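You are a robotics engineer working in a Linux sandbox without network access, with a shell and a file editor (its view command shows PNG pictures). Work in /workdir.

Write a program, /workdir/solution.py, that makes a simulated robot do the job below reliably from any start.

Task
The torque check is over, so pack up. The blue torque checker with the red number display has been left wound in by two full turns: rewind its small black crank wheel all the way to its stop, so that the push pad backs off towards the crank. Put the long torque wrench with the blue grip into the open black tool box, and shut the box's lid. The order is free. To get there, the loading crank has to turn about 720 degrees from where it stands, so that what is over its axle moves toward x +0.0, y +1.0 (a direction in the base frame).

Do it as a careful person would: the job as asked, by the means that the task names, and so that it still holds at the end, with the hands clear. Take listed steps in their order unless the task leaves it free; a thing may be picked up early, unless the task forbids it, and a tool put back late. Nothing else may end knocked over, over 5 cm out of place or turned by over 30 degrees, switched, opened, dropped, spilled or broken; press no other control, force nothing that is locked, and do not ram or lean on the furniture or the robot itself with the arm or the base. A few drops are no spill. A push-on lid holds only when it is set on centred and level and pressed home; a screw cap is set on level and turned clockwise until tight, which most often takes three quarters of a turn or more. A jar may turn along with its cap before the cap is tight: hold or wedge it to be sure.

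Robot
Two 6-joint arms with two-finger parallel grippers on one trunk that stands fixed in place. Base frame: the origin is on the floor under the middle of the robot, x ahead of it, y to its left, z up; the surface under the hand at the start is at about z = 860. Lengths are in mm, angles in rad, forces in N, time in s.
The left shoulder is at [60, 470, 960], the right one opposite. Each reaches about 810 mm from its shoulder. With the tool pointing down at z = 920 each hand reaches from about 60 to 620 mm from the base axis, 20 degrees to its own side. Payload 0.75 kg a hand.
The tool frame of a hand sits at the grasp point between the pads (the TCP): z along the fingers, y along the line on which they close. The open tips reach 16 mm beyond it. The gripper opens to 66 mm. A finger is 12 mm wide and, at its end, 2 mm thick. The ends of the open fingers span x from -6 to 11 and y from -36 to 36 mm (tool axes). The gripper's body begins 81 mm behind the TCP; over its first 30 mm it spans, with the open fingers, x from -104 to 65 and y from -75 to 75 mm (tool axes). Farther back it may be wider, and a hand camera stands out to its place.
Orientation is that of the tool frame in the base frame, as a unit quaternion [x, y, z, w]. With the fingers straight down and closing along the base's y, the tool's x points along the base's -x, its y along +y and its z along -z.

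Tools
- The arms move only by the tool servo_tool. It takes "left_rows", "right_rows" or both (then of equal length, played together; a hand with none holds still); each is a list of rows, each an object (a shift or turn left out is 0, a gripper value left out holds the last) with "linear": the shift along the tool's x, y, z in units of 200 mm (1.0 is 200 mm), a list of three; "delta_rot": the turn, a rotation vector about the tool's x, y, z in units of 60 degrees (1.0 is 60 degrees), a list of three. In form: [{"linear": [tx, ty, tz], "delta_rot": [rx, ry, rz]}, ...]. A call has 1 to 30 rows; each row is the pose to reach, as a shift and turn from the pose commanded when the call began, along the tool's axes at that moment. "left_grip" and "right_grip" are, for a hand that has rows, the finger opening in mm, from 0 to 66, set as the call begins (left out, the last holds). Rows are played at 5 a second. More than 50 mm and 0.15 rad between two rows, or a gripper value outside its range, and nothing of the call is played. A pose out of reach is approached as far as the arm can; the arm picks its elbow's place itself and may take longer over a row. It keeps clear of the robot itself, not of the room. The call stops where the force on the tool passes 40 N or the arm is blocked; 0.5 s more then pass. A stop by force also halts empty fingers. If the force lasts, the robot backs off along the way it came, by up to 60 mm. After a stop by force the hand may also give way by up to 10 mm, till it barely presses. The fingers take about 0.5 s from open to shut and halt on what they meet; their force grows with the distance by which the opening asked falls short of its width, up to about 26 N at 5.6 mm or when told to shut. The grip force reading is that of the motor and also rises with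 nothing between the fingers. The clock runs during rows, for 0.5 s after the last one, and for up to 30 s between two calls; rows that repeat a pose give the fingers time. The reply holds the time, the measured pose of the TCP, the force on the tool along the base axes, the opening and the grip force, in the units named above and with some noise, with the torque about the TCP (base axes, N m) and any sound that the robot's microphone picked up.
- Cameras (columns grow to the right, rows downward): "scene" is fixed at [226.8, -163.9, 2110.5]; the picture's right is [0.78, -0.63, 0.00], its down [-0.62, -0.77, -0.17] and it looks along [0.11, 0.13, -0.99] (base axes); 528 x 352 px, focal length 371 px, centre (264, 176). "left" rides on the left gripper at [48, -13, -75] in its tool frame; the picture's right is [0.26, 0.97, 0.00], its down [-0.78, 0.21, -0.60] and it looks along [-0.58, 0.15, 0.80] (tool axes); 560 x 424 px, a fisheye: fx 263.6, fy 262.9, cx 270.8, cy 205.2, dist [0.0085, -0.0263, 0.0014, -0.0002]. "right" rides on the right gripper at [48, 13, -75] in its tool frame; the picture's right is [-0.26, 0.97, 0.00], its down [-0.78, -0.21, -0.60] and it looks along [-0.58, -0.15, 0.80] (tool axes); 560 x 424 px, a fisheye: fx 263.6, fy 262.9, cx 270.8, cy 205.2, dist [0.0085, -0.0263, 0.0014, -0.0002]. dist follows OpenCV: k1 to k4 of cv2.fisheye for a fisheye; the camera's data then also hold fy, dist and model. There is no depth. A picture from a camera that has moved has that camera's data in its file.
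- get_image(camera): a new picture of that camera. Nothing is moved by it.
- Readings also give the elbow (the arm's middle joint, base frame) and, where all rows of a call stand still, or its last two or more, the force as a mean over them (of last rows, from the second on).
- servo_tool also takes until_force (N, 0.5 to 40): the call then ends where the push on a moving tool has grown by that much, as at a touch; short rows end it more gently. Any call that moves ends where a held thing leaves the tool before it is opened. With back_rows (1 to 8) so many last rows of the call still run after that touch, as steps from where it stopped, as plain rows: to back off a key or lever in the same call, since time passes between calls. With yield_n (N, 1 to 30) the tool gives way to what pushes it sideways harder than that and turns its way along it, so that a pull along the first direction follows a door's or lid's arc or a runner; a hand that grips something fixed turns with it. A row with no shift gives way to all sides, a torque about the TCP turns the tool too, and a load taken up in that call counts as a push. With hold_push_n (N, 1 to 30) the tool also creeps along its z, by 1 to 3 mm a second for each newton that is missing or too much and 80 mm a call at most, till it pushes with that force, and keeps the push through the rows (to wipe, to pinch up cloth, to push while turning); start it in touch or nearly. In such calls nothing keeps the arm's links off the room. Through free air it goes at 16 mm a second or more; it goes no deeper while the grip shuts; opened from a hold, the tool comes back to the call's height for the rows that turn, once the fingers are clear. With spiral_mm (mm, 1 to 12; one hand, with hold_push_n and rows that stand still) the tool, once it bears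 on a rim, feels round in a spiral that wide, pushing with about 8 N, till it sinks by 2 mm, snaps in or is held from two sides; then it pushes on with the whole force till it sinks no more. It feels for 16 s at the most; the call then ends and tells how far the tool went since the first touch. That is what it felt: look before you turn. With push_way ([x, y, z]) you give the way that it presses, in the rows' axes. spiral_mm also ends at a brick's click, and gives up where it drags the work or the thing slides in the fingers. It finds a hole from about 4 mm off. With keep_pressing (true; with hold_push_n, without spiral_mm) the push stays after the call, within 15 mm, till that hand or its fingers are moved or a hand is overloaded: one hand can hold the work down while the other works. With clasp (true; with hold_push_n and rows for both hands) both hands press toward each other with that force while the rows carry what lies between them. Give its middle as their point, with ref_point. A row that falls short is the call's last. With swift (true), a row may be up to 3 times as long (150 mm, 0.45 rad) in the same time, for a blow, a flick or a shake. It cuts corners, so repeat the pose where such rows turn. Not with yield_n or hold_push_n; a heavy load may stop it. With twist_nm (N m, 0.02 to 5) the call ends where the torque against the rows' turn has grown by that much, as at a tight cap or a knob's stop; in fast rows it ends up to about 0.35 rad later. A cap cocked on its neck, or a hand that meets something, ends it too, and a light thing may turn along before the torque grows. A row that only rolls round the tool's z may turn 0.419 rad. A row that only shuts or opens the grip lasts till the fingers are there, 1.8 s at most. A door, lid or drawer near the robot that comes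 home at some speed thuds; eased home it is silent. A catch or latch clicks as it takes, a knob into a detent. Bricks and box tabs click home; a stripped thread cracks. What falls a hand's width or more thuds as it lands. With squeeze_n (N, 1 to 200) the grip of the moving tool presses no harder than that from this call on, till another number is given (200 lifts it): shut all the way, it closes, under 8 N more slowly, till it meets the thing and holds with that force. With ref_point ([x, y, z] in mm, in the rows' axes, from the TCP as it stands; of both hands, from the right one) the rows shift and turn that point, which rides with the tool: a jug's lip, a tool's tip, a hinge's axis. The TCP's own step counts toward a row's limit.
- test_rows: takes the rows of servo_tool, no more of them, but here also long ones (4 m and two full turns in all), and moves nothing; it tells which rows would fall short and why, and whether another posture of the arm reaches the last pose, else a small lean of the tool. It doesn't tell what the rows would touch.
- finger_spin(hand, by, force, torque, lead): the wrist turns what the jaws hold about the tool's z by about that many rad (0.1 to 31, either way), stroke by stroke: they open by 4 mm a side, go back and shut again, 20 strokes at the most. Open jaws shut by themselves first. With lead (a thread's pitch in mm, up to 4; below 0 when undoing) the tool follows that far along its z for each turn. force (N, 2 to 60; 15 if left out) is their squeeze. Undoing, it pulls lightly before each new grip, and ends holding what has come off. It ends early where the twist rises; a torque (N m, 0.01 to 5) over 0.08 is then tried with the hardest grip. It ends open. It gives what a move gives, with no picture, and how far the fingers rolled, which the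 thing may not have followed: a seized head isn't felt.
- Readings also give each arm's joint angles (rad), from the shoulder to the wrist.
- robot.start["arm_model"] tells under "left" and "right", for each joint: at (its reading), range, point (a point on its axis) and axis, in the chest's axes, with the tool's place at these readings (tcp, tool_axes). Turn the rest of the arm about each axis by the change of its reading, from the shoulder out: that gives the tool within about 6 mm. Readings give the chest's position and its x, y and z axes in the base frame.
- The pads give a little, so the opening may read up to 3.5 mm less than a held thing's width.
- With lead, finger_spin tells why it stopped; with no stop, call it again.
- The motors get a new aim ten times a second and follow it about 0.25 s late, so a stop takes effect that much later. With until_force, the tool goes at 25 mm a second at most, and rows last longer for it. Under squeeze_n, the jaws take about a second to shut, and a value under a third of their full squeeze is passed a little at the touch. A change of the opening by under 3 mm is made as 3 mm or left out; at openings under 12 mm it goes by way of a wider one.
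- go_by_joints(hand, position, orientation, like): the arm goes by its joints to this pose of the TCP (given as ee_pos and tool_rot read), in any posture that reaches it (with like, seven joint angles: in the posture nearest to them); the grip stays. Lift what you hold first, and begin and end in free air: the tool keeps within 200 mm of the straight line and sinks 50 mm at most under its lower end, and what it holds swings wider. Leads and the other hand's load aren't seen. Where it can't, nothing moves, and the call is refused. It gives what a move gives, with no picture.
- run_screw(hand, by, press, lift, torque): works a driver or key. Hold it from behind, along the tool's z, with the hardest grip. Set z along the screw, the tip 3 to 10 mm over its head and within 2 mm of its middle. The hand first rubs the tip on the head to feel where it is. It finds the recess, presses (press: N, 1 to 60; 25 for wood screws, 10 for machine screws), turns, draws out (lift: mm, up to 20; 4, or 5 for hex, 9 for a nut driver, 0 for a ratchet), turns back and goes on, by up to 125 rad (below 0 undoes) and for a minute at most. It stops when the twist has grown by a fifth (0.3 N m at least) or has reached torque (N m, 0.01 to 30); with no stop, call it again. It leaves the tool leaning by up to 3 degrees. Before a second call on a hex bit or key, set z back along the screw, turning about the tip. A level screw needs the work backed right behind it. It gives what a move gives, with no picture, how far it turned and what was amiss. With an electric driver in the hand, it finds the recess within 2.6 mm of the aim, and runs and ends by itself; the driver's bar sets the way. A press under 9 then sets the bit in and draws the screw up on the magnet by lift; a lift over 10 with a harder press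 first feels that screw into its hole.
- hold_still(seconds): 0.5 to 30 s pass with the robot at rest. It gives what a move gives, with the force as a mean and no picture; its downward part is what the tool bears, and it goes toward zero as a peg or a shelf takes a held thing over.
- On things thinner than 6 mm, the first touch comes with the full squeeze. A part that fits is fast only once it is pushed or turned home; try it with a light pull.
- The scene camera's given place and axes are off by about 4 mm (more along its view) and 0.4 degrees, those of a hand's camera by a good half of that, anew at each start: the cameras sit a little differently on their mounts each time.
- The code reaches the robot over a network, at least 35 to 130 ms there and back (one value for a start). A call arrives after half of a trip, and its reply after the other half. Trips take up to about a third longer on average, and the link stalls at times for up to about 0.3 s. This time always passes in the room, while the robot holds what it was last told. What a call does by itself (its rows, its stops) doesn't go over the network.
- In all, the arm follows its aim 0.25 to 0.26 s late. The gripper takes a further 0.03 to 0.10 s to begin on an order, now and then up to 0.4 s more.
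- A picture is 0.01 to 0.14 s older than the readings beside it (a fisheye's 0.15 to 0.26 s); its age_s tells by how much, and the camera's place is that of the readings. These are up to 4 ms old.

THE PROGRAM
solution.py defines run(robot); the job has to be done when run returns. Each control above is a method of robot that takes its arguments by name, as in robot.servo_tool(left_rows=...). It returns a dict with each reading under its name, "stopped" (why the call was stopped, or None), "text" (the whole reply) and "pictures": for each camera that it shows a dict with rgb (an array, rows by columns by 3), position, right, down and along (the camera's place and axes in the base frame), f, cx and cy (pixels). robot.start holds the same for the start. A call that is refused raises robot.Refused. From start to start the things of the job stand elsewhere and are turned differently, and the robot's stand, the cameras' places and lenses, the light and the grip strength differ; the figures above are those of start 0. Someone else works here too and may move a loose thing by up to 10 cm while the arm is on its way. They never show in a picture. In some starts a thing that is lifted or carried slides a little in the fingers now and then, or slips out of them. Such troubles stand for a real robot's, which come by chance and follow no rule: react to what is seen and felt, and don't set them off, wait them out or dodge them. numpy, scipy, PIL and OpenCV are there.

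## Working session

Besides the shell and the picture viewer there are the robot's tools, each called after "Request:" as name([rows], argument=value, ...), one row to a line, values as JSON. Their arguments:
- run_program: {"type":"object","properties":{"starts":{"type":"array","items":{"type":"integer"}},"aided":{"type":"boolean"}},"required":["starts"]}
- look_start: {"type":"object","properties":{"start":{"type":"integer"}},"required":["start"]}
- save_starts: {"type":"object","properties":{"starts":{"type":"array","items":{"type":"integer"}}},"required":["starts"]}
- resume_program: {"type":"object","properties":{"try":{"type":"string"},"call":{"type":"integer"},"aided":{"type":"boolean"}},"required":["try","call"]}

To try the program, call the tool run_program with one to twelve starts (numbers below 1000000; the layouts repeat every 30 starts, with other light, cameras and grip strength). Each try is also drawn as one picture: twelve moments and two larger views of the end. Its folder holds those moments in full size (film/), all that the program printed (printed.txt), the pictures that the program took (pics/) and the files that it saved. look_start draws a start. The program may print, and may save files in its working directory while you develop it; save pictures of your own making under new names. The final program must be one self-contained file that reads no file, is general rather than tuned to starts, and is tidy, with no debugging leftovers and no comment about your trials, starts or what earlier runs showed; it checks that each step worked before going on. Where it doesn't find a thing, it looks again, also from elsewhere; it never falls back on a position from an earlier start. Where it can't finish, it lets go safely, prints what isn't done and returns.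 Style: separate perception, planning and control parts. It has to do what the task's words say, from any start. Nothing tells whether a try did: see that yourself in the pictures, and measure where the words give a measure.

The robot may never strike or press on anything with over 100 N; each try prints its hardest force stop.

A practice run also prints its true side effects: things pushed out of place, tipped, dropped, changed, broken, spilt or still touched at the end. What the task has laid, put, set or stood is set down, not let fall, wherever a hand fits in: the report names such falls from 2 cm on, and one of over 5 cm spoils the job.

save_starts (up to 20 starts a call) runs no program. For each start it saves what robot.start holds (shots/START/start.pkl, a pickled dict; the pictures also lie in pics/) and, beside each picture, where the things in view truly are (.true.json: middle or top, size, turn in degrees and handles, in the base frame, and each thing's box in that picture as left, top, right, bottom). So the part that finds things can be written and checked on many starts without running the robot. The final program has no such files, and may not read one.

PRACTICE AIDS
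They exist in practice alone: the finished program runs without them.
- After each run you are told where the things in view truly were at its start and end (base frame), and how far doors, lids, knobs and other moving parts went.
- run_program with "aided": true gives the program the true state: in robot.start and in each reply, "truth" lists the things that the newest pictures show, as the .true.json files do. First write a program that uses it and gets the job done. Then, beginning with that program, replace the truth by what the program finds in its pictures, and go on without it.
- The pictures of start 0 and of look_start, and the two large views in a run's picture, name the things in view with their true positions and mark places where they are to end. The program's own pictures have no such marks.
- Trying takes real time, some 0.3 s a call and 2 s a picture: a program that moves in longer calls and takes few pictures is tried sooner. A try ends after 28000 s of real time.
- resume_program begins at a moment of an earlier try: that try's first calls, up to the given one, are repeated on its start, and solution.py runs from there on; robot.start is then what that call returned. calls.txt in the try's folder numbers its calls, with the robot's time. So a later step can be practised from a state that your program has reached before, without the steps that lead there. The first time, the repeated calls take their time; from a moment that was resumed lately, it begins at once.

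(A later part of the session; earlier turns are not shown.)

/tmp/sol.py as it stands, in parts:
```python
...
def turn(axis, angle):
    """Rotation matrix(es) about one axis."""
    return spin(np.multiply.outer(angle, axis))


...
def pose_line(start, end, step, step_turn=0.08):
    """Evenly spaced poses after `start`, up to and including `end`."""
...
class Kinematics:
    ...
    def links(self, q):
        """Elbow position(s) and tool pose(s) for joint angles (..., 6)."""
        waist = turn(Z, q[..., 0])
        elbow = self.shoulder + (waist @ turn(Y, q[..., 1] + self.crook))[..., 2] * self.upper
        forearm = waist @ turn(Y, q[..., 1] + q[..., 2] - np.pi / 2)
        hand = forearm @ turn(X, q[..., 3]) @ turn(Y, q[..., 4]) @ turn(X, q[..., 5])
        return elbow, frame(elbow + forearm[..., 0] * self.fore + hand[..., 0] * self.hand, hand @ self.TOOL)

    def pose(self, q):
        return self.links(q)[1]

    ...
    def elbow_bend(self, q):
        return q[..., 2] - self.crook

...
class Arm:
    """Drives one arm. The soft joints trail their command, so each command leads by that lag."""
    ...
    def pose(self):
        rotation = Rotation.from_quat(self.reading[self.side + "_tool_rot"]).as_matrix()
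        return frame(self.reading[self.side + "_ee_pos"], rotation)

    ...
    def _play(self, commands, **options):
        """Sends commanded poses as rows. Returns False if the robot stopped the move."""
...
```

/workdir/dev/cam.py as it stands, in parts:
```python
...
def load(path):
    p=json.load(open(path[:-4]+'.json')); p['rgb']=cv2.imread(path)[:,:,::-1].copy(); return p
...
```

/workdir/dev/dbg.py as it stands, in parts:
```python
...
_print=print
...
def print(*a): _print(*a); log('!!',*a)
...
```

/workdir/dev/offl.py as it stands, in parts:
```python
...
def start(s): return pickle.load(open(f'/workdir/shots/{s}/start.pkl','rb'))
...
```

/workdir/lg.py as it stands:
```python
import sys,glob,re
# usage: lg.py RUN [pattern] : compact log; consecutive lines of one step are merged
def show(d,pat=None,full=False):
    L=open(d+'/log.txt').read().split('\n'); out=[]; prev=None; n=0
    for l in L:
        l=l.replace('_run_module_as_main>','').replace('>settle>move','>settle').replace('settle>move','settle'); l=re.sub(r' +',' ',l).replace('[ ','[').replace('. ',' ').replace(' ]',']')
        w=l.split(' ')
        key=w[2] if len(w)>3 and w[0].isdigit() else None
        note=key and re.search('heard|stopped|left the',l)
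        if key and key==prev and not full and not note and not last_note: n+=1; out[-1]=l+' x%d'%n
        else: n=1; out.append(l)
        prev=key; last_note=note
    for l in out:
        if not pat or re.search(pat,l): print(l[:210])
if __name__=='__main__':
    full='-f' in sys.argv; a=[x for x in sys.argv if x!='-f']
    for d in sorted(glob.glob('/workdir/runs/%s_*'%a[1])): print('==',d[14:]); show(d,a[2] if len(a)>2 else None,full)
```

```bash
cd /workdir; python lg.py 020 -f | awk '/^== 020_start6/{f=1} /^== 020_start7/{f=0} f' | sed -n 1,110p | cut -c1-200 | tail -60; ls runs
```

```text
73 r regrip>pinch>grip 4 [446.4 -193.6 877.1] o19.5 F [3 1 0] e1.81 W[480, -177, 873] -177/0 p0 B[404, 151] -101 L105.0
75 r take>leave>grip 4 [446.3 -193.7 877.1] o40.6 F [2 4 -2] e1.81 W[480, -177, 873] -177/0 p0 B[404, 151] -101 L105.0
77 r take>leave>move 5 [447.4 -193.1 940] o40.6 F [2 -1 -9] e1.74 W[480, -177, 873] -177/0 p0 B[404, 151] -101 L105.0
!! Trouble: the wrench's shaft is not in the fingers
81 r go_home>travel>travel 17 [298.1 -466.4 1165.8] o40.6 F [2 2 -8] e1.38 W[480, -177, 873] -177/0 p0 B[404, 151] -101 L105.0
82 r travel>settle 1 [298.9 -468.4 1161.4] o40.6 F [0 1 6] e1.38 W[480, -177, 873] -177/0 p0 B[404, 151] -101 L105.0
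 # find_box [401.6 150.4 860] -100.3 lid 105 w103 q0.55 w82 q0.33 
 # find_checker [517.8 416.5 915] 0.1 w208 q0.55 
 # find_wrench [478.9 -175.8 873] -175.3 w82 q0.52 w0 q0.00 
 # plan_pick 9 right z[-0.64 0 -0.77] x[0.8 -0 -0.6]
90 r take>approach>grip 4 [298.6 -468.7 1159.5] o50.5 F [-1 1 3] e1.39 W[480, -177, 873] -177/0 p0 B[404, 151] -101 L105.0
94 r approach>travel>travel 16 [471.8 -175.2 983.9] o50.5 F [1 2 6] e1.52 W[480, -177, 873] -177/0 p0 B[404, 151] -101 L105.0
 # find_box [401.7 150.4 860] -100.3 lid 105 w103 q0.56 w82 q0.31 
 # find_wrench None w49 q0.34 w0 q0.00 
99 r approach>settle 4 [471.5 -175.2 929.7] o50.5 F [1 2 5] e1.61 W[480, -177, 873] -177/0 p0 B[404, 151] -101 L105.0
 # find_box [401.7 150.4 860] -100.2 lid 105 w103 q0.56 w82 q0.33 
 # find_wrench [474.4 -176 873] -175.4 w40 q0.42 w0 q0.00 
 # sight_lying_wrench [480 -189 873.] -180.0 w44 q0.47 [19.21 13.32 0 -0.08 -0.1]
105 r approach>settle 2 [475.3 -190.7 921.1] o50.5 F [1 2 5] e1.62 W[480, -177, 873] -177/0 p0 B[404, 151] -101 L105.0
107 r take>come_down>grip 4 [474.8 -191.9 919.9] o40.6 F [-1 1 4] e1.63 W[480, -177, 873] -177/0 p0 B[404, 151] -101 L105.0
108 r take>come_down>move 3 [474.2 -189.8 897.4] o40.6 F [2 1 6] e1.65 W[480, -177, 873] -177/0 p0 B[404, 151] -101 L105.0
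109 r take>come_down>touch_down 1 [474.5 -189.3 893.3] o40.6 F [2 2 6] e1.65 W[480, -177, 873] -177/0 p0 B[404, 151] -101 L105.0
110 r take>come_down>touch_down 1 [474.7 -189 889.2] o40.6 F [2 3 6] e1.66 W[480, -177, 873] -177/0 p0 B[404, 151] -101 L105.0
111 r take>come_down>touch_down 1 [474.7 -189 885.3] o40.6 F [1 2 5] e1.66 W[480, -177, 873] -177/0 p0 B[404, 151] -101 L105.0
112 r take>come_down>touch_down 1 [474.8 -188.7 880.9] o40.6 F [1 1 6] e1.66 W[480, -177, 873] -177/0 p0 B[404, 151] -101 L105.0
112 r take>come_down>touch_down 1 [474.8 -188.8 876.9] o40.6 F [2 2 6] e1.67 W[480, -177, 873] -177/0 p0 B[404, 151] -101 L105.0
113 r take>come_down>touch_down 1 [475 -188.3 875.6] o40.9 F [-2 0 10] e1.67 W[480, -177, 873] -177/0 p0 B[404, 151] -101 L105.0
114 r take>come_down>touch_down 1 [475.3 -188.2 875.5] o40.9 F [-5 1 16] e1.67 W[480, -177, 873] -177/0 p0 B[404, 151] -101 L105.0
115 r take>come_down>touch_down 1 [475.4 -188.1 875.5] o41.5 F [-10 -2 19] e1.67 W[480, -177, 873] -177/0 p0 B[404, 151] -101 L105.0
116 r come_down>touch_down>relax 1 [475.2 -187.9 875.5] o40.9 F [-6 -4 1] e1.67 W[480, -177, 873] -177/0 p0 B[404, 151] -101 L105.0
117 r come_down>pinch>grip 4 [475.3 -188.4 875.6] o27.0 F [-4 -3 -2] e1.67 W[480, -177, 873] -177/0 p0 B[404, 151] -101 L105.0
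118 r come_down>pinch>touch_down 1 [476.5 -187.3 875.9] o27.3 F [-4 0 11] e1.67 W[480, -177, 873] -177/0 p0 B[404, 151] -101 L105.0
119 r come_down>pinch>touch_down 1 [476.7 -187.3 875.8] o27.6 F [-6 1 16] e1.68 W[480, -177, 873] -177/0 p0 B[404, 151] -101 L105.0
120 r pinch>touch_down>relax 1 [476.5 -187.2 875.7] o27.6 F [-6 -4 1] e1.68 W[480, -177, 873] -177/0 p0 B[404, 151] -101 L105.0
121 r come_down>pinch>grip 4 [477.4 -187.4 875.9] o15.5 F [2 3 0] e1.68 W[481, -172, 873] -177/0 p0 B[404, 151] -101 L105.0
123 r feel_for_grip>regrip>grip 4 [477.6 -187.4 876.1] o36.6 F [1 2 -1] e1.68 W[481, -171, 873] -177/0 p0 B[404, 151] -101 L105.0
124 r feel_for_grip>regrip>move 4 [449.3 -188.8 877.8] o36.6 F [11 10 -6] e1.77 W[481, -171, 873] -177/0 p0 B[404, 151] -101 L105.0
126 r regrip>pinch>grip 4 [448.7 -188.5 877.7] o26.4 F [8 8 -6] e1.77 W[481, -171, 873] -177/0 p0 B[404, 151] -101 L105.0
127 r regrip>pinch>touch_down 1 [449.2 -188.1 876.2] o26.7 F [-5 -2 10] e1.77 W[481, -171, 873] -177/0 p0 B[404, 151] -101 L105.0
128 r regrip>pinch>touch_down 1 [449.3 -187.7 876.3] o27.6 F [-6 -6 15] e1.77 W[481, -171, 873] -177/0 p0 B[404, 151] -101 L105.0
128 r pinch>touch_down>relax 1 [449.2 -187.8 876.1] o27.0 F [1 5 1] e1.77 W[481, -171, 873] -177/0 p0 B[404, 151] -101 L105.0
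130 r regrip>pinch>grip 4 [449.6 -187.9 876.6] o17.4 F [0 -1 0] e1.77 W[481, -171, 873] -177/0 p0 B[404, 151] -101 L105.0
132 r feel_for_grip>regrip>grip 4 [449.4 -186.9 876.8] o37.2 F [2 4 -1] e1.77 W[481, -171, 873] -177/0 p0 B[404, 151] -101 L105.0
133 r feel_for_grip>regrip>move 2 [436.3 -187.9 877.4] o37.2 F [9 7 -9] e1.80 W[481, -171, 873] -177/0 p0 B[404, 151] -101 L105.0
134 r regrip>pinch>grip 4 [435.5 -188.3 877.1] o27.3 F [5 4 -7] e1.80 W[481, -171, 873] -177/0 p0 B[404, 151] -101 L105.0
135 r regrip>pinch>touch_down 1 [435.8 -187.7 876.4] o27.6 F [-3 -1 11] e1.80 W[481, -171, 873] -177/0 p0 B[404, 151] -101 L105.0
136 r regrip>pinch>touch_down 1 [436 -187.4 876.3] o28.2 F [-6 -3 17] e1.80 W[481, -171, 873] -177/0 p0 B[404, 151] -101 L105.0
137 r pinch>touch_down>relax 1 [435.9 -187 876.2] o27.3 F [-4 -4 -1] e1.80 W[481, -171, 873] -177/0 p0 B[404, 151] -101 L105.0
138 r regrip>pinch>grip 4 [436.7 -186.9 876.5] o22.6 F [-2 2 1] e1.80 W[481, -169, 873] -177/0 p0 B[404, 151] -101 L105.0
140 r feel_for_grip>regrip>grip 4 [436.8 -187.1 876.9] o36.6 F [-2 -3 -1] e1.80 W[481, -169, 873] -178/0 p0 B[404, 151] -101 L105.0
141 r feel_for_grip>regrip>move 1 [444.2 -186.9 879.7] o36.6 F [-9 -8 3] e1.78 W[481, -169, 873] -178/0 p0 B[404, 151] -101 L105.0
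143 r regrip>pinch>grip 4 [445.4 -186.1 879.8] o26.7 F [-7 -7 2] e1.77 W[481, -169, 873] -178/0 p0 B[404, 151] -101 L105.0
143 r regrip>pinch>touch_down 1 [446.6 -185.7 876.2] o26.7 F [-7 -5 5] e1.77 W[481, -169, 873] -178/0 p0 B[404, 151] -101 L105.0
144 r regrip>pinch>touch_down 1 [447.2 -184.9 876.4] o27.0 F [-1 4 12] e1.78 W[481, -169, 873] -178/0 p0 B[404, 151] -101 L105.0
145 r regrip>pinch>touch_down 1 [447.3 -184.9 876.4] o27.3 F [-2 2 17] e1.78 W[481, -169, 873] -178/0 p0 B[404, 151] -101 L105.0
146 r pinch>touch_down>relax 1 [447 -184.9 876.4] o27.0 F [-1 -1 -1] e1.78 W[481, -169, 873] -178/0 p0 B[404, 151] -101 L105.0
148 r regrip>pinch>grip 4 [447.3 -185.1 876.8] o19.8 F [0 0 0] e1.78 W[481, -169, 873] -178/0 p0 B[404, 151] -101 L105.0
149 r take>regrip>grip 4 [447.4 -185.2 876.9] o36.6 F [0 -2 -2] e1.78 W[481, -169, 873] -178/0 p0 B[404, 151] -101 L105.0
151 r take>regrip>move 4 [477.3 -186.6 879.3] o36.6 F [-9 -8 3] e1.68 W[481, -169, 873] -178/0 p0 B[404, 151] -101 L105.0
152 r regrip>pinch>grip 4 [478.3 -186 879.2] o26.7 F [-8 -8 4] e1.68 W[481, -169, 873] -178/0 p0 B[404, 151] -101 L105.0
002_start0
003_start1
004_start0
005_start1
005_start7
006_start0
006_start1
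007_start0
007_start5
007_start9
008_start10
008_start7
009_start0
010_start0
011_start0
011_start1
012_start12
012_start2
012_start3
012_start4
012_start5
012_start9
013_start4
013_start5
013_start6
013_start7
013_start8
013_start9
014_start6
015_start5
016_start5
017_start11
017_start19
017_start4
017_start5
017_start6
017_start7
018_start31
018_start33
018_start36
018_start37
018_start40
018_start49
019_start37
019_start40
019_start44
019_start49
020_start39
020_start45
020_start47
020_start5
020_start6
020_start7
```

```bash
cd /workdir; cat runs/014_*/printed.txt | head -50; python - <<'E'
import pickle
s=pickle.load(open('shots/6/start.pkl','rb'))
print(s['arm_model']['right'])
E
```

```text
bend 0.6774773892243799 inner 0.9307667680326231
 js 0.010 30 stopped in row 3  e0.65 [-24. -32.  13.] [ -9. -11.  -7.] t65
 js 0.010 29 stopped in row 7  e0.71 [-19. -29.  35.] [-13. -17.  -8.] t67
 js 0.010 23 ok e0.93 [-2. -2. 12.] [17. 23. -3.] t72
out
 js 0.005 67 ok e0.58 [-0.  1. -1.] [-19. -25. -14.] t88
in
 js 0.005 70 ok e0.93 [-1. -1. 13.] [18. 23. -1.] t104
out
 js 0.010 35 ok e0.58 [-2.  1. -1.] [-18. -26. -14.] t112
in
 js 0.010 36 ok e0.93 [-1. -1. 13.] [18. 23. -3.] t121
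out
 js 0.020 17 ok e0.58 [-0.  0. -1.] [-19. -24. -13.] t125
in
 js 0.020 18 ok e0.94 [-1. -1. 13.] [17. 24. -1.] t129
out
 js 0.035 10 ok e0.58 [ 0.  1. -1.] [-19. -24. -13.] t132
in
 js 0.035 10 stopped in row 4  e0.67 [-17. -25.  14.] [-15. -21. -12.] t133
 js 0.035 8 stopped in row 4  e0.74 [-15. -22.  41.] [-15. -19.  -9.] t134
 js 0.035 6 stopped in row 4  e0.81 [-12. -18.  61.] [-6. -7. -5.] t135
 js 0.035 5 stopped in row 4  e0.85 [-10. -14.  78.] [-14. -17.  -8.] t137
 js 0.035 5 stopped in row 4  e0.88 [ -8. -12.  86.] [-6. -5. -4.] t138
 js 0.035 5 stopped in row 4  e0.91 [-6. -9. 93.] [ -8. -12.  -6.] t139
out
 js 0.050 7 ok e0.58 [-0.  1. -2.] [-18. -24. -13.] t141
in
 js 0.050 7 stopped in row 4  e0.67 [-19. -25.  18.] [-13. -18.  -9.] t142
 js 0.050 6 stopped in row 4  e0.75 [-15. -21.  43.] [-16. -20. -10.] t144
 js 0.050 4 stopped in row 3  e0.82 [-11. -17.  68.] [-14. -19.  -8.] t145
 js 0.050 4 stopped in row 3  e0.86 [ -8. -14.  83.] [-13. -17.  -7.] t146
 js 0.050 4 stopped in row 3  e0.90 [ -7. -10.  93.] [-12. -17.  -6.] t147
 js 0.050 4 stopped in row 3  e0.91 [ -7. -10.  95.] [-1.  2. -1.] t149
{'at': [-0.00052, -0.3365, 0.0, 1.58336, 0.00244, 1.90049, 0.00157], 'range': [[-3.05433, 3.05433], [-1.81514, 1.22173], [0.0, 0.0], [0.03491, 3.10669], [-3.05433, 3.05433], [-1.8326, 2.19911], [-3.05433, 3.05433]], 'point': [[60.0, -470.0, -48.1], [60.0, -470.0, 0.0], [60.0, -470.0, 0.0], [17.2, -470.0, 302.8], [206.8, -470.1, 366.5], [301.6, -470.1, 398.3], [301.0, -469.9, 293.6]], 'axis': [[0.0, 0.0, 1.0], [0.0006, 1.0, 0.0], [0.0, 0.0, 0.0], [0.0006, 1.0, 0.0], [0.948, -0.0005, 0.3182], [-0.0002, 1.0, 0.0024], [-0.0059, 0.0024, -1.0]], 'slides': [False, False, False, False, False, False, False], 'tcp': [300.5, -469.7, 198.6], 'tool_axes': [[-1.0, 0.0021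, 0.0051], [0.0021, 1.0, 0.0024], [-0.0051, 0.0024, -1.0]]}
```

```bash
cd /workdir; python lg.py 020 -f | awk '/^== 020_start6/{f=1} /^== 020_start7/{f=0} f' | sed -n 111,175p | cut -c1-220; echo; python lg.py 020 -f | awk '/^== 020_start5/{f=1} /^== 020_start6/{f=0} f' | awk '$1>=300 && $1<420 || /#|!!/' | tail -90 | cut -c1-200 | head -70
```

```text
153 r regrip>pinch>touch_down 1 [480.3 -184.7 876.7] o26.7 F [-3 -1 5] e1.68 W[481, -169, 873] -178/0 p0 B[404, 151] -101 L105.0
154 r regrip>pinch>touch_down 1 [480.7 -185 876.4] o26.4 F [2 0 8] e1.68 W[481, -169, 873] -178/0 p0 B[404, 151] -101 L105.0
155 r regrip>pinch>touch_down 1 [480.8 -184.7 876.4] o27.0 F [2 -1 12] e1.68 W[481, -169, 873] -178/0 p0 B[404, 151] -101 L105.0
156 r pinch>touch_down>relax 1 [480.7 -184.6 876.2] o27.0 F [-1 -2 0] e1.68 W[481, -169, 873] -178/0 p0 B[404, 151] -101 L105.0
157 r regrip>pinch>grip 4 [480.7 -184.8 876.2] o15.5 F [0 0 0] e1.68 W[481, -169, 873] -178/0 p0 B[404, 151] -101 L105.0
160 r lift>move 10 [479.8 -184 976.6] o15.5 F [1 1 -14] e1.54 W[484, -170, 976] -178/1 p1 B[404, 151] -101 L105.0
 # held_wrench_droop 0 w58 q0.12 [-9 -1.32 -0.22 0.04]
178 r carry_over_box>travel>travel 75 [402 144.6 1076.6] o15.5 F [-18 -23 -11] e0.56 W[396, 161, 1074] -102/18 p17 B[404, 151] -101 L105.0
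179 r travel>settle 3 [403.2 145.1 1078.4] o15.5 F [14 17 -2] e0.55 W[398, 162, 1076] -102/18 p18 B[404, 151] -101 L105.0
180 r travel>settle 1 [401.9 145.4 1078.7] o15.5 F [6 11 -8] e0.55 W[396, 162, 1076] -102/18 p18 B[404, 151] -101 L105.0
181 r travel>settle 1 [400.7 145.3 1078.3] o15.5 F [5 7 -10] e0.55 W[395, 162, 1075] -102/18 p17 B[404, 151] -101 L105.0
 # find_box [403.3 150.1 860] -100.1 lid 104 w94 q0.55 w82 q0.32 
 # held_wrench_slide -3.816988822313739 w54 q0.70 [-3.82 -9.91 0 0 0]
185 r lay_in_box 50 [400.3 145.3 1078.7] o15.5 F [-3 -4 -3] e0.55 W[395, 161, 1076] -102/18 p18 B[404, 151] -101 L105.0 stopped in row 3 (right hand): the force on the tool passed its limit at 40 N (the reading
188 r lay_in_box 77 [400.8 145.8 1059.1] o15.5 F [-4 -4 -2] e0.63 W[395, 162, 1056] -102/18 p18 B[404, 151] -101 L105.0 stopped in row 9 (right hand): the force on the tool passed its limit at 40 N (the reading
191 r lay_in_box 112 [400.9 145.4 1044.8] o15.5 F [-7 -9 -4] e0.68 W[395, 161, 1041] -102/18 p17 B[404, 151] -101 L105.0 stopped in row 12 (right hand): the force on the tool passed its limit at 40 N (the readi
194 r lay_in_box 123 [401 145.5 1034.2] o15.5 F [-2 -3 -3] e0.72 W[395, 162, 1031] -102/18 p18 B[404, 151] -101 L105.0 stopped in row 16 (right hand): the force on the tool passed its limit at 40 N (the readin
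205 r lay_in_box>back_out 46 [401 145.5 1088.4] o15.5 F [-6 -8 -14] e0.55 W[395, 162, 1086] -102/19 p19 B[404, 151] -101 L105.0
!! Trouble: the right arm was stopped: stopped in row 16 (right hand): the force on the tool passed its limit at 40 N (the readings are from after the stop); the commanded pose is now the measured one
207 r put_back>travel>travel 182 [401 143.1 1080.2] o15.5 F [-6 -8 -5] e0.57 W[396, 159, 1077] -103/18 p18 B[404, 151] -101 L105.0 stopped in row 8 (right hand): the force on the tool passed its limit at 40 N (
211 r put_back>travel>travel 186 [398.4 138.6 1063.6] o15.5 F [-18 -24 -11] e0.61 W[393, 155, 1060] -104/15 p15 B[404, 151] -101 L105.0 stopped in row 14 (right hand): the force on the tool passed its limit at 
214 r put_back>travel>travel 185 [398.5 134.9 1048.5] o15.5 F [-2 -1 -1] e0.64 W[393, 151, 1045] -105/13 p13 B[404, 151] -101 L105.0 stopped in row 13 (right hand): the force on the tool passed its limit at 40 
217 r put_back>travel>travel 184 [397.3 129.5 1032.6] o15.5 F [3 5 2] e0.67 W[392, 145, 1028] -106/10 p10 B[404, 151] -101 L105.0 stopped in row 14 (right hand): the force on the tool passed its limit at 40 N (
!! Trouble: the right arm was stopped: stopped in row 14 (right hand): the force on the tool passed its limit at 40 N (the readings are from after the stop); the commanded pose is now the measured one
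221 r put_back>travel>travel 186 [394.2 126.5 1022.4] o15.5 F [-5 -5 -3] e0.69 W[389, 142, 1018] -108/9 p8 B[404, 151] -101 L105.0 stopped in row 16 (right hand): the force on the tool passed its limit at 40 N 
263 r put_back>travel>travel 186 [478.3 -183.4 1000.3] o15.5 F [-11 -9 -4] e1.55 W[482, -170, 1000] -178/4 p3 B[404, 151] -101 L105.0
264 r travel>settle 1 [479.5 -184.3 1000.1] o15.5 F [-9 -10 -6] e1.55 W[483, -171, 1000] -178/3 p3 B[404, 151] -101 L105.0
265 r travel>settle 1 [479.2 -182.9 993.3] o15.5 F [-6 -8 -5] e1.54 W[482, -169, 993] -177/2 p2 B[404, 151] -101 L105.0
266 r travel>settle 1 [479.5 -183.7 987.7] o15.5 F [-8 -10 -5] e1.55 W[483, -170, 987] -178/2 p2 B[404, 151] -101 L105.0
269 r put_back>move 13 [479.8 -183.6 895.5] o15.5 F [1 2 2] e1.67 W[481, -168, 892] -177/1 p1 B[404, 151] -101 L105.0
270 r put_back>set_down>touch_down 1 [480 -183.3 891.8] o15.5 F [0 3 2] e1.67 W[481, -167, 889] -177/1 p1 B[404, 151] -101 L105.0
270 r put_back>set_down>touch_down 1 [480.5 -183.4 888.2] o15.5 F [1 2 2] e1.67 W[481, -167, 885] -177/1 p1 B[404, 151] -101 L105.0
271 r put_back>set_down>touch_down 1 [480.8 -183.2 884.6] o15.5 F [0 2 2] e1.67 W[481, -167, 881] -177/1 p1 B[404, 151] -101 L105.0
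272 r put_back>set_down>touch_down 1 [481.4 -184 880.3] o15.5 F [1 3 3] e1.68 W[482, -168, 877] -177/1 p1 B[404, 151] -101 L105.0
273 r put_back>set_down>touch_down 1 [481.2 -184.5 877.3] o15.5 F [1 2 2] e1.68 W[482, -168, 874] -177/0 p0 B[404, 151] -101 L105.0
274 r put_back>set_down>touch_down 1 [482.1 -183.9 876.9] o15.5 F [-3 -3 7] e1.68 W[482, -168, 873] -177/0 p0 B[404, 151] -101 L105.0
275 r put_back>set_down>touch_down 1 [483.5 -183 876.7] o15.5 F [-4 -1 9] e1.68 W[483, -167, 873] -177/0 p0 B[404, 151] -101 L105.0
276 r set_down>touch_down>relax 2 [483.3 -182.5 876.7] o15.5 F [-6 -6 -4] e1.68 W[483, -166, 873] -177/0 p0 B[404, 151] -101 L105.0
277 r put_back>set_down>grip 4 [484.4 -181 878.9] o39.7 F [-2 -2 -3] e1.68 W[483, -166, 873] -177/0 p0 B[404, 151] -101 L105.0
280 r put_back>move 11 [481.9 -185.4 992] o39.7 F [2 0 -9] e1.54 W[483, -166, 873] -177/0 p0 B[404, 151] -101 L105.0
288 r go_home>travel>travel 32 [295.7 -474.6 1162.2] o39.7 F [3 2 -6] e1.39 W[483, -166, 873] -177/0 p0 B[404, 151] -101 L105.0
289 r travel>settle 2 [297.3 -475.7 1160.5] o39.7 F [-4 0 -4] e1.39 W[483, -166, 873] -177/0 p0 B[404, 151] -101 L105.0
 # find_box [401.7 150.3 860] -100.3 lid 105 w103 q0.56 w82 q0.33 
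 # find_checker [517.7 416.6 915] 0.0 w208 q0.55 
 # find_wrench [480.7 -165.6 873] -175.1 w82 q0.52 w0 q0.00 
 # plan_pick 9 right z[-0.64 0 -0.77] x[0.8 -0 -0.6]
298 r take>approach>grip 4 [298 -475.7 1159.7] o49.6 F [-4 -2 -4] e1.39 W[483, -166, 873] -177/0 p0 B[404, 151] -101 L105.0
306 r approach>travel>travel 34 [467.6 -157.7 987.3] o49.6 F [-5 -7 2] e1.48 W[483, -166, 873] -177/0 p0 B[404, 151] -101 L105.0
306 r travel>settle 1 [468.3 -155.4 987.5] o49.6 F [-5 -5 2] e1.47 W[483, -166, 873] -177/0 p0 B[404, 151] -101 L105.0
307 r travel>settle 1 [473.6 -162.2 986.5] o49.6 F [0 1 3] e1.47 W[483, -166, 873] -177/0 p0 B[404, 151] -101 L105.0
 # find_box [401.6 150.1 860] -100.3 lid 105 w103 q0.56 w82 q0.33 
 # find_wrench None w53 q0.27 w0 q0.00 
313 r approach>settle 6 [475 -163.2 933.1] o49.6 F [1 2 5] e1.56 W[483, -166, 873] -177/0 p0 B[404, 151] -101 L105.0
314 r approach>settle 1 [473.7 -164.5 930.2] o49.6 F [2 3 2] e1.57 W[483, -166, 873] -177/0 p0 B[404, 151] -101 L105.0
 # find_box [401.6 150.5 860] -100.2 lid 105 w103 q0.55 w79 q0.31 
 # find_wrench [476.3 -166 873] -175.2 w38 q0.40 w0 q0.00 
 # sight_lying_wrench [481.9 -179.8 873] -179.2 w53 q0.40 [-2.61 14.33 0 -0.07 -0.08]
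321 r approach>settle 2 [476.4 -178.9 923.4] o49.6 F [1 1 5] e1.59 W[483, -166, 873] -177/0 p0 B[404, 151] -101 L105.0
322 r take>come_down>grip 4 [476 -180.5 921.5] o39.7 F [-4 -3 2] e1.60 W[483, -166, 873] -177/0 p0 B[404, 151] -101 L105.0
323 r take>come_down>move 3 [476.9 -179.5 898.6] o39.7 F [1 2 6] e1.62 W[483, -166, 873] -177/0 p0 B[404, 151] -101 L105.0
324 r take>come_down>touch_down 1 [477.2 -179.3 895.4] o39.7 F [1 3 7] e1.62 W[483, -166, 873] -177/0 p0 B[404, 151] -101 L105.0
325 r take>come_down>touch_down 1 [477.2 -179.2 891] o39.7 F [0 2 6] e1.63 W[483, -166, 873] -177/0 p0 B[404, 151] -101 L105.0
326 r take>come_down>touch_down 1 [477.4 -179.5 886.7] o39.7 F [2 3 6] e1.63 W[483, -166, 873] -177/0 p0 B[404, 151] -101 L105.0
327 r take>come_down>touch_down 1 [477.6 -179.4 882.5] o39.7 F [1 4 5] e1.63 W[483, -166, 873] -177/0 p0 B[404, 151] -101 L105.0
328 r take>come_down>touch_down 1 [477.4 -179.5 879] o39.7 F [1 3 5] e1.64 W[483, -166, 873] -177/0 p0 B[404, 151] -101 L105.0

 # find_box [466.9 139.9 860] -103.9 lid 106 w153 q0.58 w82 q0.25 
 # find_wrench [516.2 -229.9 873] -166.6 w67 q0.49 w0 q0.00 
 # find_box [466.9 139.8 860] -103.9 lid 106 w153 q0.58 w82 q0.25 
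 # find_wrench [515.6 -230.2 873] -166.6 w74 q0.44 w0 q0.00 
 # sight_lying_wrench [514.2 -235.9 873] -165.4 w82 q0.45 [-5.7 5.22 0 0.02 0.1]
 # find_box [466.9 139.9 860] -103.8 lid 106 w153 q0.58 w82 q0.26 
 # find_checker [578.6 426.8 915] -1.2 w183 q0.54 
 # find_wrench [582.8 -178.4 873] -166.1 w82 q0.53 w0 q0.00 
 # plan_pick -7 right z[-0.71 0.06 -0.7] x[0.7 0.1 -0.7]
 # plan_sliding -1 ('right', array([140., 0., 4.]), array([0., 0., -1.]), array([43.7, 10.8, 0]))
 # find_box [466.9 139.9 860] -103.9 lid 106 w153 q0.57 w82 q0.26 
 # find_wrench [580 -179.2 873] -166.2 w70 q0.50 w0 q0.00 
 # find_box [466.8 139.8 860] -103.9 lid 106 w153 q0.57 w82 q0.24 
 # find_wrench [581.3 -179 873] -166.1 w68 q0.51 w0 q0.00 
 # sight_lying_wrench [584.3 -184.5 873] -166.8 w29 q0.66 [13.2 6.26 0 -0.01 0.15]
 # find_box [466.9 139.7 860] -103.8 lid 106 w153 q0.58 w82 q0.27 
 # find_checker [578.6 426.7 915] -1.2 w183 q0.54 
 # find_wrench [629.6 -175.4 873] -166.3 w82 q0.54 w0 q0.00 
 # plan_pick -7 right z[-0.64 0 -0.77] x[0.8 -0 -0.6]
 # plan_sliding -1 ('right', array([91.4, 0 , 3.8]), array([-0.3, 0 , -0.9]), array([43.2, -12.6, 0]))
 # find_box [466.8 139.9 860] -103.8 lid 106 w153 q0.57 w82 q0.27 
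 # find_wrench [629.7 -174.6 873] -166.8 w65 q0.49 w0 q0.00 
 # find_box [466.9 139.8 860] -103.9 lid 106 w153 q0.58 w82 q0.25 
 # find_wrench [628.3 -175.3 873] -166.6 w67 q0.54 w0 q0.00 
 # sight_lying_wrench [629.9 -176.7 873] -167.5 w71 q0.50 [1.72 1.35 0 -0.02 -0.04]
 # find_box [466.9 139.8 860] -103.8 lid 106 w153 q0.58 w82 q0.26 
 # find_checker [578.6 426.7 915] -1.2 w183 q0.54 
 # find_wrench [673.4 -183.9 873] -165.8 w82 q0.54 w0 q0.00 
 # plan_pick -6 right z[-0.71 0 -0.71] x[0.7 -0 -0.7]
 # plan_sliding -1 ('right', array([91.4, 0 , 3.8]), array([-0.3, 0 , -0.9]), array([-43.3, 12.3, 0]))
 # find_box [466.8 139.8 860] -103.8 lid 106 w153 q0.57 w82 q0.26 
 # find_wrench [675.1 -183.1 873] -166.2 w63 q0.50 w0 q0.00 
 # find_box [467 139.9 860] -103.8 lid 106 w153 q0.57 w82 q0.25 
 # find_wrench [672.4 -180.6 873] -167.9 w58 q0.48 w0 q0.00 
 # sight_lying_wrench [673.3 -183.2 873] -165.8 w45 q0.47 [-2.49 -0.73 0 0 -0.04]
 # held_wrench_droop -0 w67 q0.21 [-24.19 5.31 -7.15 -0]
312 r carry_over_box>travel>travel 84 [464.6 134.7 1076.5] o15.4 F [-21 -26 -8] e0.55 W[474, 137, 1085] -106/27 p24 B[464, 134] -103 L105.0
314 r travel>settle 3 [464.3 135.8 1079.5] o15.4 F [3 4 -5] e0.54 W[475, 138, 1088] -106/28 p24 B[464, 134] -103 L105.0
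314 r travel>settle 1 [463.8 136.4 1080.8] o15.4 F [7 10 -7] e0.54 W[474, 139, 1090] -106/28 p25 B[464, 134] -103 L105.0
315 r travel>settle 1 [466.1 134.7 1080.6] o15.4 F [15 18 -5] e0.54 W[476, 137, 1090] -106/27 p25 B[464, 134] -103 L105.0
 # find_box [466.9 140 860] -103.9 lid 106 w143 q0.56 w83 q0.24 
 # held_wrench_slide -1.7647831213490397 w42 q0.81 [-1.76 9.73 0 -0.04 0]
320 r lay_in_box 48 [465.1 133.3 1068.7] o15.4 F [-22 -26 -12] e0.58 W[475, 136, 1077] -106/27 p24 B[464, 134] -103 L105.0 stopped in row 4 (right hand): the force on the tool passed its limit at 40 N
322 r lay_in_box 70 [464.7 135.3 1063] o15.4 F [-4 -6 -3] e0.62 W[476, 137, 1072] -106/28 p25 B[464, 134] -103 L105.0 stopped in row 8 (right hand): the force on the tool passed its limit at 40 N (the
325 r lay_in_box 104 [465.1 133.8 1048.1] o15.4 F [-12 -15 -5] e0.67 W[477, 135, 1057] -106/27 p25 B[464, 134] -103 L105.0 stopped in row 12 (right hand): the force on the tool passed its limit at 40 
329 r lay_in_box 115 [463.7 133.1 1036.6] o15.4 F [-13 -13 -4] e0.72 W[476, 135, 1045] -106/28 p25 B[464, 134] -103 L105.0 stopped in row 15 (right hand): the force on the tool passed its limit at 40 
338 r lay_in_box>back_out 41 [465 134.7 1086.5] o15.4 F [-8 -7 -13] e0.55 W[476, 136, 1096] -106/28 p26 B[464, 134] -103 L105.0
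!! Trouble: the right arm was stopped: stopped in row 15 (right hand): the force on the tool passed its limit at 40 N (the readings are from after the stop); the commanded pose is now the measured one
340 r put_back>travel>travel 229 [467.1 131.2 1083.3] o15.4 F [-7 -7 -5] e0.56 W[477, 134, 1092] -106/28 p25 B[464, 134] -103 L105.0 stopped in row 7 (right hand): the force on the tool passed its lim
343 r put_back>travel>travel 235 [469.5 124.7 1067.1] o15.4 F [4 4 1] e0.58 W[480, 127, 1075] -107/25 p22 B[464, 134] -103 L105.0 stopped in row 13 (right hand): the force on the tool passed its limit
346 r put_back>travel>travel 234 [469.9 118.5 1052.8] o15.4 F [3 6 2] e0.61 W[480, 122, 1060] -107/22 p20 B[464, 134] -103 L105.0 stopped in row 13 (right hand): the force on the tool passed its limit
350 r put_back>travel>travel 233 [471 111.4 1036.8] o15.4 F [7 8 3] e0.64 W[480, 115, 1044] -108/19 p17 B[464, 134] -103 L105.0 stopped in row 14 (right hand): the force on the tool passed its limit a
!! Trouble: the right arm was stopped: stopped in row 14 (right hand): the force on the tool passed its limit at 40 N (the readings are from after the stop); the commanded pose is now the measured one
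!! Trouble: there is no free way for the arm
!! Trouble: there is no free way for the arm
!! Trouble: there is no free way for the arm
!! Trouble: there is no free way for the arm
!! Trouble: there is no free way for the arm
!! Trouble: there is no free way for the arm
!! Trouble: there is no free way for the arm
!! Trouble: there is no free way for the arm
356 r give_up>set_down>touch_down 9 [469.8 112.3 1032.4] o15.4 F [22 25 0] e0.66 W[480, 116, 1040] -108/19 p17 B[464, 134] -103 L105.0
357 r give_up>set_down>touch_down 3 [471.8 110.7 1027] o15.4 F [18 19 -2] e0.68 W[482, 114, 1034] -108/19 p17 B[464, 134] -103 L105.0
358 r give_up>set_down>touch_down 3 [471.2 111.2 1025.3] o15.4 F [7 9 -4] e0.68 W[481, 114, 1032] -108/19 p17 B[464, 134] -103 L105.0
359 r give_up>set_down>touch_down 3 [470.7 111.1 1023.7] o15.4 F [13 15 1] e0.69 W[481, 114, 1031] -108/19 p17 B[464, 134] -103 L105.0
360 r give_up>set_down>touch_down 3 [471.1 111.2 1022.6] o15.4 F [12 13 2] e0.69 W[482, 114, 1030] -108/19 p17 B[464, 134] -103 L105.0
362 r give_up>set_down>touch_down 3 [471.5 111.3 1020.6] o15.4 F [11 11 2] e0.70 W[482, 114, 1028] -108/20 p18 B[464, 134] -103 L105.0
363 r give_up>set_down>touch_down 3 [471.1 110.9 1015.7] o15.4 F [11 11 2] e0.72 W[482, 114, 1023] -108/19 p17 B[464, 134] -103 L105.0
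364 r give_up>set_down>touch_down 3 [471.1 111.4 1015.8] o15.4 F [9 9 2] e0.72 W[482, 114, 1023] -108/20 p18 B[464, 134] -103 L105.0
366 r set_down>touch_down>relax 7 [470.3 111.6 1014.3] o15.4 F [4 4 -9] e0.73 W[482, 114, 1022] -109/20 p18 B[464, 134] -103 L105.0
```

```bash
cd /workdir; grep -n -E " 1(7[0-9]|8[0-9])\.[0-9]" runs/020_start6/calls.txt | cut -c1-140 | head; echo; grep -n -E " 3(1[0-9]|2[0-3])\.[0-9]" runs/020_start5/calls.txt | cut -c1-140 | head -12; cat mk.sh
```

```text
102:102 174.4 s servo_tool
103:103 178.0 s servo_tool
104:104 179.2 s servo_tool
105:105 180.1 s servo_tool
106:106 180.9 s servo_tool
107:107 181.0 s get_image
108:108 185.4 s servo_tool
109:109 187.8 s servo_tool

164:164 312.4 s servo_tool
165:165 313.5 s servo_tool
166:166 314.4 s servo_tool
167:167 315.1 s servo_tool
168:168 315.2 s get_image
169:169 320.2 s servo_tool
170:170 322.2 s servo_tool
#!/bin/bash
# usage: mk.sh [experiment files...]   builds /tmp/sol.py and solution.py
cd /workdir; cat $(LC_ALL=C ls src/*.py) > /tmp/sol.py
if [ $# -gt 0 ]; then cat /tmp/sol.py dev/dbg.py "$@" > solution.py; fi
```

```bash
cd /workdir; cat > dev/x_fr2.py <<'E'
def run(robot):
    arm=Arm(robot,'right'); kin=arm.kin; q0=arm.joints
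    def taus():
        q=arm.joints; el,T=kin.links(q); R=arm.reading
        F=np.array(R['right_force']); M=np.array(R['right_torque']); ax=turn(Z,q[0])@Y
        return [ax@(M+np.cross(T[:3,3]-p,F)/1000) for p in (kin.shoulder,el)]
    def go(s,e,n=2):
        c=q0+np.array([0,s,e,0,-s-e,0])
        ok=arm._play([kin.pose(c)]*n); d=arm.joints-q0; t=taus()
        _print('cmd %.3f %.3f meas %.3f %.3f err %.3f %.3f tau %.2f %.2f |F| %.0f e%.2f %s'%(s,e,d[1],d[2],s-d[1],e-d[2],t[0],t[1],np.linalg.norm(arm.reading['right_force']),kin.elbow_bend(arm.joints),'' if ok else arm.reading['stopped'][:20]))
    go(0,0)
    for s in (-.01,-.02,-.03,-.04,-.05,-.06,-.07,-.08,-.09): go(s,-0.01)
    for s in (-.075,-.06,-.05): go(s,-0.01)
    for e in (0,.01,.02,.03,.04,.05,.06): go(-.05,e)
    for e in (.05,.04,.03,.02,.01,0,-.01): go(-.05,e)
    for s in (-.04,-.03,-.02,-.01,0): go(s,0.01)
E
./mk.sh dev/x_fr2.py
```

```text
(no output)
```

Request:
resume_program(try="020_start6", call=108, aided=true)

```text
start 6: the program crashed; ended at 194 s after 9 calls; force stops 2, the hardest at 40 N; side effects: wrench is still touched; wrench does not stay where it was left; picture: runs/021_start6/film.png
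truly, at the start (base frame, mm): loading crank middle [508.0, 420.0, 919.0], turned to 720.0 degrees (shut 0.0, open 1080.0); torque wrench middle [480.0, -184.0, 873.0], turned -176.0 degrees; tool box middle [404.0, 151.0, 921.0], turned -101.0 degrees; tool box lid middle [575.0, 118.0, 1077.0], turned to 105.0 degrees (shut 0.0, open 105.0); torque checker push pad middle [624.0, 420.0, 919.0], slid to -0.0 (shut 0.0, open 26.0); red rag middle [453.0, -701.0, 861.0], its own corners [[324.0, -638.0, 861.0], [386.0, -825.0, 862.0], [575.0, -763.0, 861.0], [513.0, -576.0, 861.0]], 100% lying open; tool battery middle [550.0, -281.0, 892.0], turned -90.0 degrees
truly, at the end (base frame, mm): loading crank middle [508.0, 420.0, 919.0], turned to 720.0 degrees (shut 0.0, open 1080.0); torque wrench middle [386.0, 157.0, 1066.0], turned -100.0 degrees; tool box middle [404.0, 151.0, 921.0], turned -101.0 degrees; tool box lid middle [575.0, 118.0, 1077.0], turned to 105.0 degrees (shut 0.0, open 105.0); torque checker push pad middle [624.0, 420.0, 919.0], slid to -0.0 (shut 0.0, open 26.0)
truly, parts that move: loading crank turns from 0 (shut) to 1080 (open) degrees: 720 at the start, 720 to 720 on the way, 720 at the end; tool box lid turns from 0 (shut) to 105 (open) degrees: 105 at the start, 105 to 105 on the way, 105 at the end; torque checker push pad slides from 0 (shut) to 26 (open) mm: -0 at the start, -0 to -0 on the way, -0 at the end; thirty millimetre black bolt drawer slides from 0 (shut) to 126 (open) mm: 0 at the start, 0 to 0 on the way, 0 at the end; twelve millimetre black bolt drawer slides from 0 (shut) to 126 (open) mm: 0 at the start, 0 to 0 on the way, 0 at the end; twelve millimetre brass bolt drawer slides from 0 (shut) to 126 (open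) mm: 0 at the start, 0 to 0 on the way, 0 at the end; thirty millimetre stainless bolt drawer slides from 0 (shut) to 126 (open) mm: 0 at the start, 0 to 0 on the way, 0 at the end
cmd 0.000 0.000 meas -0.002 0.005 err 0.002 -0.005 tau 1.49 1.75 |F| 7 e0.56 
cmd -0.010 -0.010 meas -0.001 0.002 err -0.009 -0.012 tau 5.53 6.67 |F| 25 e0.56 
cmd -0.020 -0.010 meas 0.002 -0.004 err -0.022 -0.006 tau 7.04 6.75 |F| 20 e0.55 
cmd -0.030 -0.010 meas -0.001 0.000 err -0.029 -0.010 tau 5.09 2.25 |F| 9 e0.55 
cmd -0.040 -0.010 meas -0.001 0.003 err -0.039 -0.013 tau 5.84 0.70 |F| 21 e0.56 
cmd -0.050 -0.010 meas -0.003 0.005 err -0.047 -0.015 tau 5.78 -0.91 |F| 31 e0.56 
cmd -0.060 -0.010 meas -0.001 0.002 err -0.059 -0.012 tau 6.94 -0.58 |F| 34 e0.56 
cmd -0.070 -0.010 meas -0.004 0.006 err -0.066 -0.016 tau 0.23 -0.82 |F| 6 e0.56 stopped in row 2 (ri
Traceback (most recent call last):
  File "solution.py", line 1770, in run
    for s in (-.01,-.02,-.03,-.04,-.05,-.06,-.07,-.08,-.09): go(s,-0.01)
                                                             ~~^^^^^^^^^
  File "solution.py", line 1767, in go
    ok=arm._play([kin.pose(c)]*n); d=arm.joints-q0; t=taus()
  File "solution.py", line 1721, in _play
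    r=_p(self,commands,**o); _note(self.reading); R=self.reading
  File "solution.py", line 1172, in _play
    self.reading = self.robot.servo_tool(**{self.side + "_rows": rows}, **options)
                   ~~~~~~~~~~~~~~~~~~~~~^^^^^^^^^^^^^^^^^^^^^^^^^^^^^^^^^^^^^^^^^^
Refused: row 1 steps farther than a row can; nothing moved
```

```bash
cd /workdir; cat > dev/x_fr2.py <<'E'
def run(robot):
    arm=Arm(robot,'right'); kin=arm.kin; q0=arm.joints; j0=np.array(robot.start['right_joint angles'])
    _print(q0.round(3).tolist(),j0.tolist())
    def taus():
        q=arm.joints; el,T=kin.links(q); R=arm.reading
        F=np.array(R['right_force']); M=np.array(R['right_torque']); ax=turn(Z,q[0])@Y
        return [ax@(M+np.cross(T[:3,3]-p,F)/1000) for p in (kin.shoulder,el)]
    def go(s,e,n=4):
        c=q0+np.array([0,s,e,0,-s-e,0]); P=kin.pose(c)
        ok=arm._play(list(pose_line(arm.commanded,P,10))+[P]*n); d=np.array(arm.reading['right_joint angles'])-j0; t=taus()
        _print('cmd %.3f %.3f meas %.3f %.3f %.3f tau %.1f %.1f'%(s,e,d[1],d[3],d[5],t[0],t[1]),arm.reading['right_force'],arm.reading['right_torque'],'' if ok else arm.reading['stopped'][:20])
    go(0,0); go(0,0)
    for s in (-.01,-.02,-.03,-.04,-.05): go(s,0)
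    for s in (-.04,-.03,-.02): go(s,0)
    for e in (-.01,-.02,-.03,-.02,-.01,0,.01,.02,.03,.04,.05): go(-.02,e)
    for s in (-.03,-.04,-.05,-.06,-.07,-.08): go(s,0.02)
E
./mk.sh dev/x_fr2.py
```

```text
(no output)
```

Request:
resume_program(try="020_start6", call=108)

```text
start 6: the program ran to its end; ended at 230 s after 27 calls; force stops 1, the hardest at 40 N; side effects: wrench is still touched; picture: runs/022_start6/film.png
truly, at the start (base frame, mm): loading crank middle [508.0, 420.0, 919.0], turned to 720.0 degrees (shut 0.0, open 1080.0); torque wrench middle [480.0, -184.0, 873.0], turned -176.0 degrees; tool box middle [404.0, 151.0, 921.0], turned -101.0 degrees; tool box lid middle [575.0, 118.0, 1077.0], turned to 105.0 degrees (shut 0.0, open 105.0); torque checker push pad middle [624.0, 420.0, 919.0], slid to -0.0 (shut 0.0, open 26.0); red rag middle [453.0, -701.0, 861.0], its own corners [[324.0, -638.0, 861.0], [386.0, -825.0, 862.0], [575.0, -763.0, 861.0], [513.0, -576.0, 861.0]], 100% lying open; tool battery middle [550.0, -281.0, 892.0], turned -90.0 degrees
truly, at the end (base frame, mm): loading crank middle [508.0, 420.0, 919.0], turned to 720.0 degrees (shut 0.0, open 1080.0); torque wrench middle [385.0, 155.0, 1065.0], turned -100.0 degrees; tool box middle [404.0, 151.0, 921.0], turned -101.0 degrees; tool box lid middle [575.0, 118.0, 1077.0], turned to 105.0 degrees (shut 0.0, open 105.0); torque checker push pad middle [624.0, 420.0, 919.0], slid to -0.0 (shut 0.0, open 26.0)
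truly, parts that move: loading crank turns from 0 (shut) to 1080 (open) degrees: 720 at the start, 720 to 720 on the way, 720 at the end; tool box lid turns from 0 (shut) to 105 (open) degrees: 105 at the start, 105 to 105 on the way, 105 at the end; torque checker push pad slides from 0 (shut) to 26 (open) mm: -0 at the start, -0 to -0 on the way, -0 at the end
0.002 0.000 0.000 tau 2.0 2.0 [-3.3, -4.4, -4.2] [0.32, -0.03, -0.17] 
cmd 0.000 0.000 meas 0.002 0.000 0.002 tau 2.0 2.0 [-3.4, -3.9, -4.1] [0.26, -0.04, -0.16] 
cmd -0.010 0.000 meas 0.002 0.000 0.010 tau 3.5 3.5 [-4.8, -7.6, -6.9] [0.29, -0.07, -0.15] 
cmd -0.020 0.000 meas 0.002 0.000 0.026 tau 5.5 4.1 [-3.0, -3.5, -9.0] [0.19, -0.2, -0.21] 
cmd -0.030 0.000 meas 0.002 0.004 0.028 tau 2.8 -2.0 [15.2, 21.0, -0.1] [0.13, -0.09, -0.08] 
cmd -0.040 0.000 meas 0.000 0.005 0.042 tau 6.0 1.4 [8.7, 13.9, -6.5] [0.25, -0.15, -0.21] 
cmd -0.050 0.000 meas -0.002 0.007 0.049 tau 4.4 -2.7 [21.7, 30.7, -0.4] [-0.04, -0.05, -0.08] 
cmd -0.040 0.000 meas -0.002 0.007 0.045 tau 5.4 0.2 [13.3, 18.5, -3.7] [-0.22, 0.13, 0.2] 
cmd -0.030 0.000 meas -0.003 0.009 0.030 tau 5.2 2.3 [4.7, 5.7, -6.6] [0.2, -0.01, -0.07] 
cmd -0.020 0.000 meas -0.003 0.011 0.021 tau 2.3 -0.3 [8.9, 10.4, -0.5] [-0.35, 0.25, 0.23] 
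cmd -0.020 -0.010 meas -0.003 0.005 0.026 tau 6.3 6.1 [-9.2, -10.9, -11.8] [0.16, -0.19, -0.17] 
cmd -0.020 -0.020 meas -0.003 0.002 0.033 tau 6.2 5.8 [-7.5, -10.3, -11.4] [0.29, -0.05, -0.19] 
cmd -0.020 -0.030 meas -0.003 -0.015 0.047 tau 6.0 6.2 [-9.5, -13.3, -11.9] [0.2, -0.13, -0.2] 
cmd -0.020 -0.020 meas -0.003 -0.015 0.047 tau 1.9 -0.4 [7.6, 10.1, 0.1] [-0.43, 0.14, 0.21] 
cmd -0.020 -0.010 meas -0.003 -0.005 0.033 tau 2.4 -0.4 [9.6, 11.0, -0.4] [-0.23, 0.28, 0.28] 
cmd -0.020 0.000 meas -0.005 0.005 0.024 tau 1.1 -2.0 [12.0, 15.3, 2.2] [-0.39, 0.08, 0.22] 
cmd -0.020 0.010 meas -0.005 0.011 0.019 tau 1.0 -1.6 [9.4, 13.7, 1.9] [-0.4, 0.16, 0.23] 
cmd -0.020 0.020 meas -0.005 0.021 0.007 tau 0.9 -1.8 [10.1, 14.1, 2.2] [-0.39, 0.25, 0.23] 
cmd -0.020 0.030 meas -0.005 0.032 -0.005 tau 1.0 -1.5 [9.5, 12.2, 1.6] [-0.43, 0.12, 0.22] 
cmd -0.020 0.040 meas -0.005 0.039 -0.014 tau 1.1 -1.2 [8.2, 11.0, 1.1] [-0.27, 0.31, 0.3] 
cmd -0.020 0.050 meas -0.005 0.040 -0.019 tau 1.1 -0.8 [7.8, 8.2, 0.7] [-0.27, 0.3, 0.23] 
cmd -0.030 0.020 meas -0.005 0.025 0.012 tau 5.8 4.7 [-5.0, -4.7, -9.5] [0.03, -0.13, -0.09] 
cmd -0.040 0.020 meas -0.005 0.023 0.016 tau 5.9 2.8 [4.0, 5.4, -7.8] [0.25, -0.04, -0.15] 
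cmd -0.050 0.020 meas -0.007 0.023 0.031 tau 6.5 3.4 [2.3, 5.3, -8.5] [-0.03, -0.07, -0.08] 
cmd -0.060 0.020 meas -0.009 0.023 0.037 tau 7.1 1.4 [12.5, 16.1, -7.5] [0.35, -0.11, -0.19] 
cmd -0.070 0.020 meas -0.009 0.021 0.054 tau 9.0 4.0 [6.7, 10.1, -11.6] [0.23, -0.16, -0.18] 
cmd -0.080 0.020 meas -0.010 0.019 0.061 tau 9.0 2.7 [11.1, 17.4, -10.2] [0.17, -0.23, -0.21]
```

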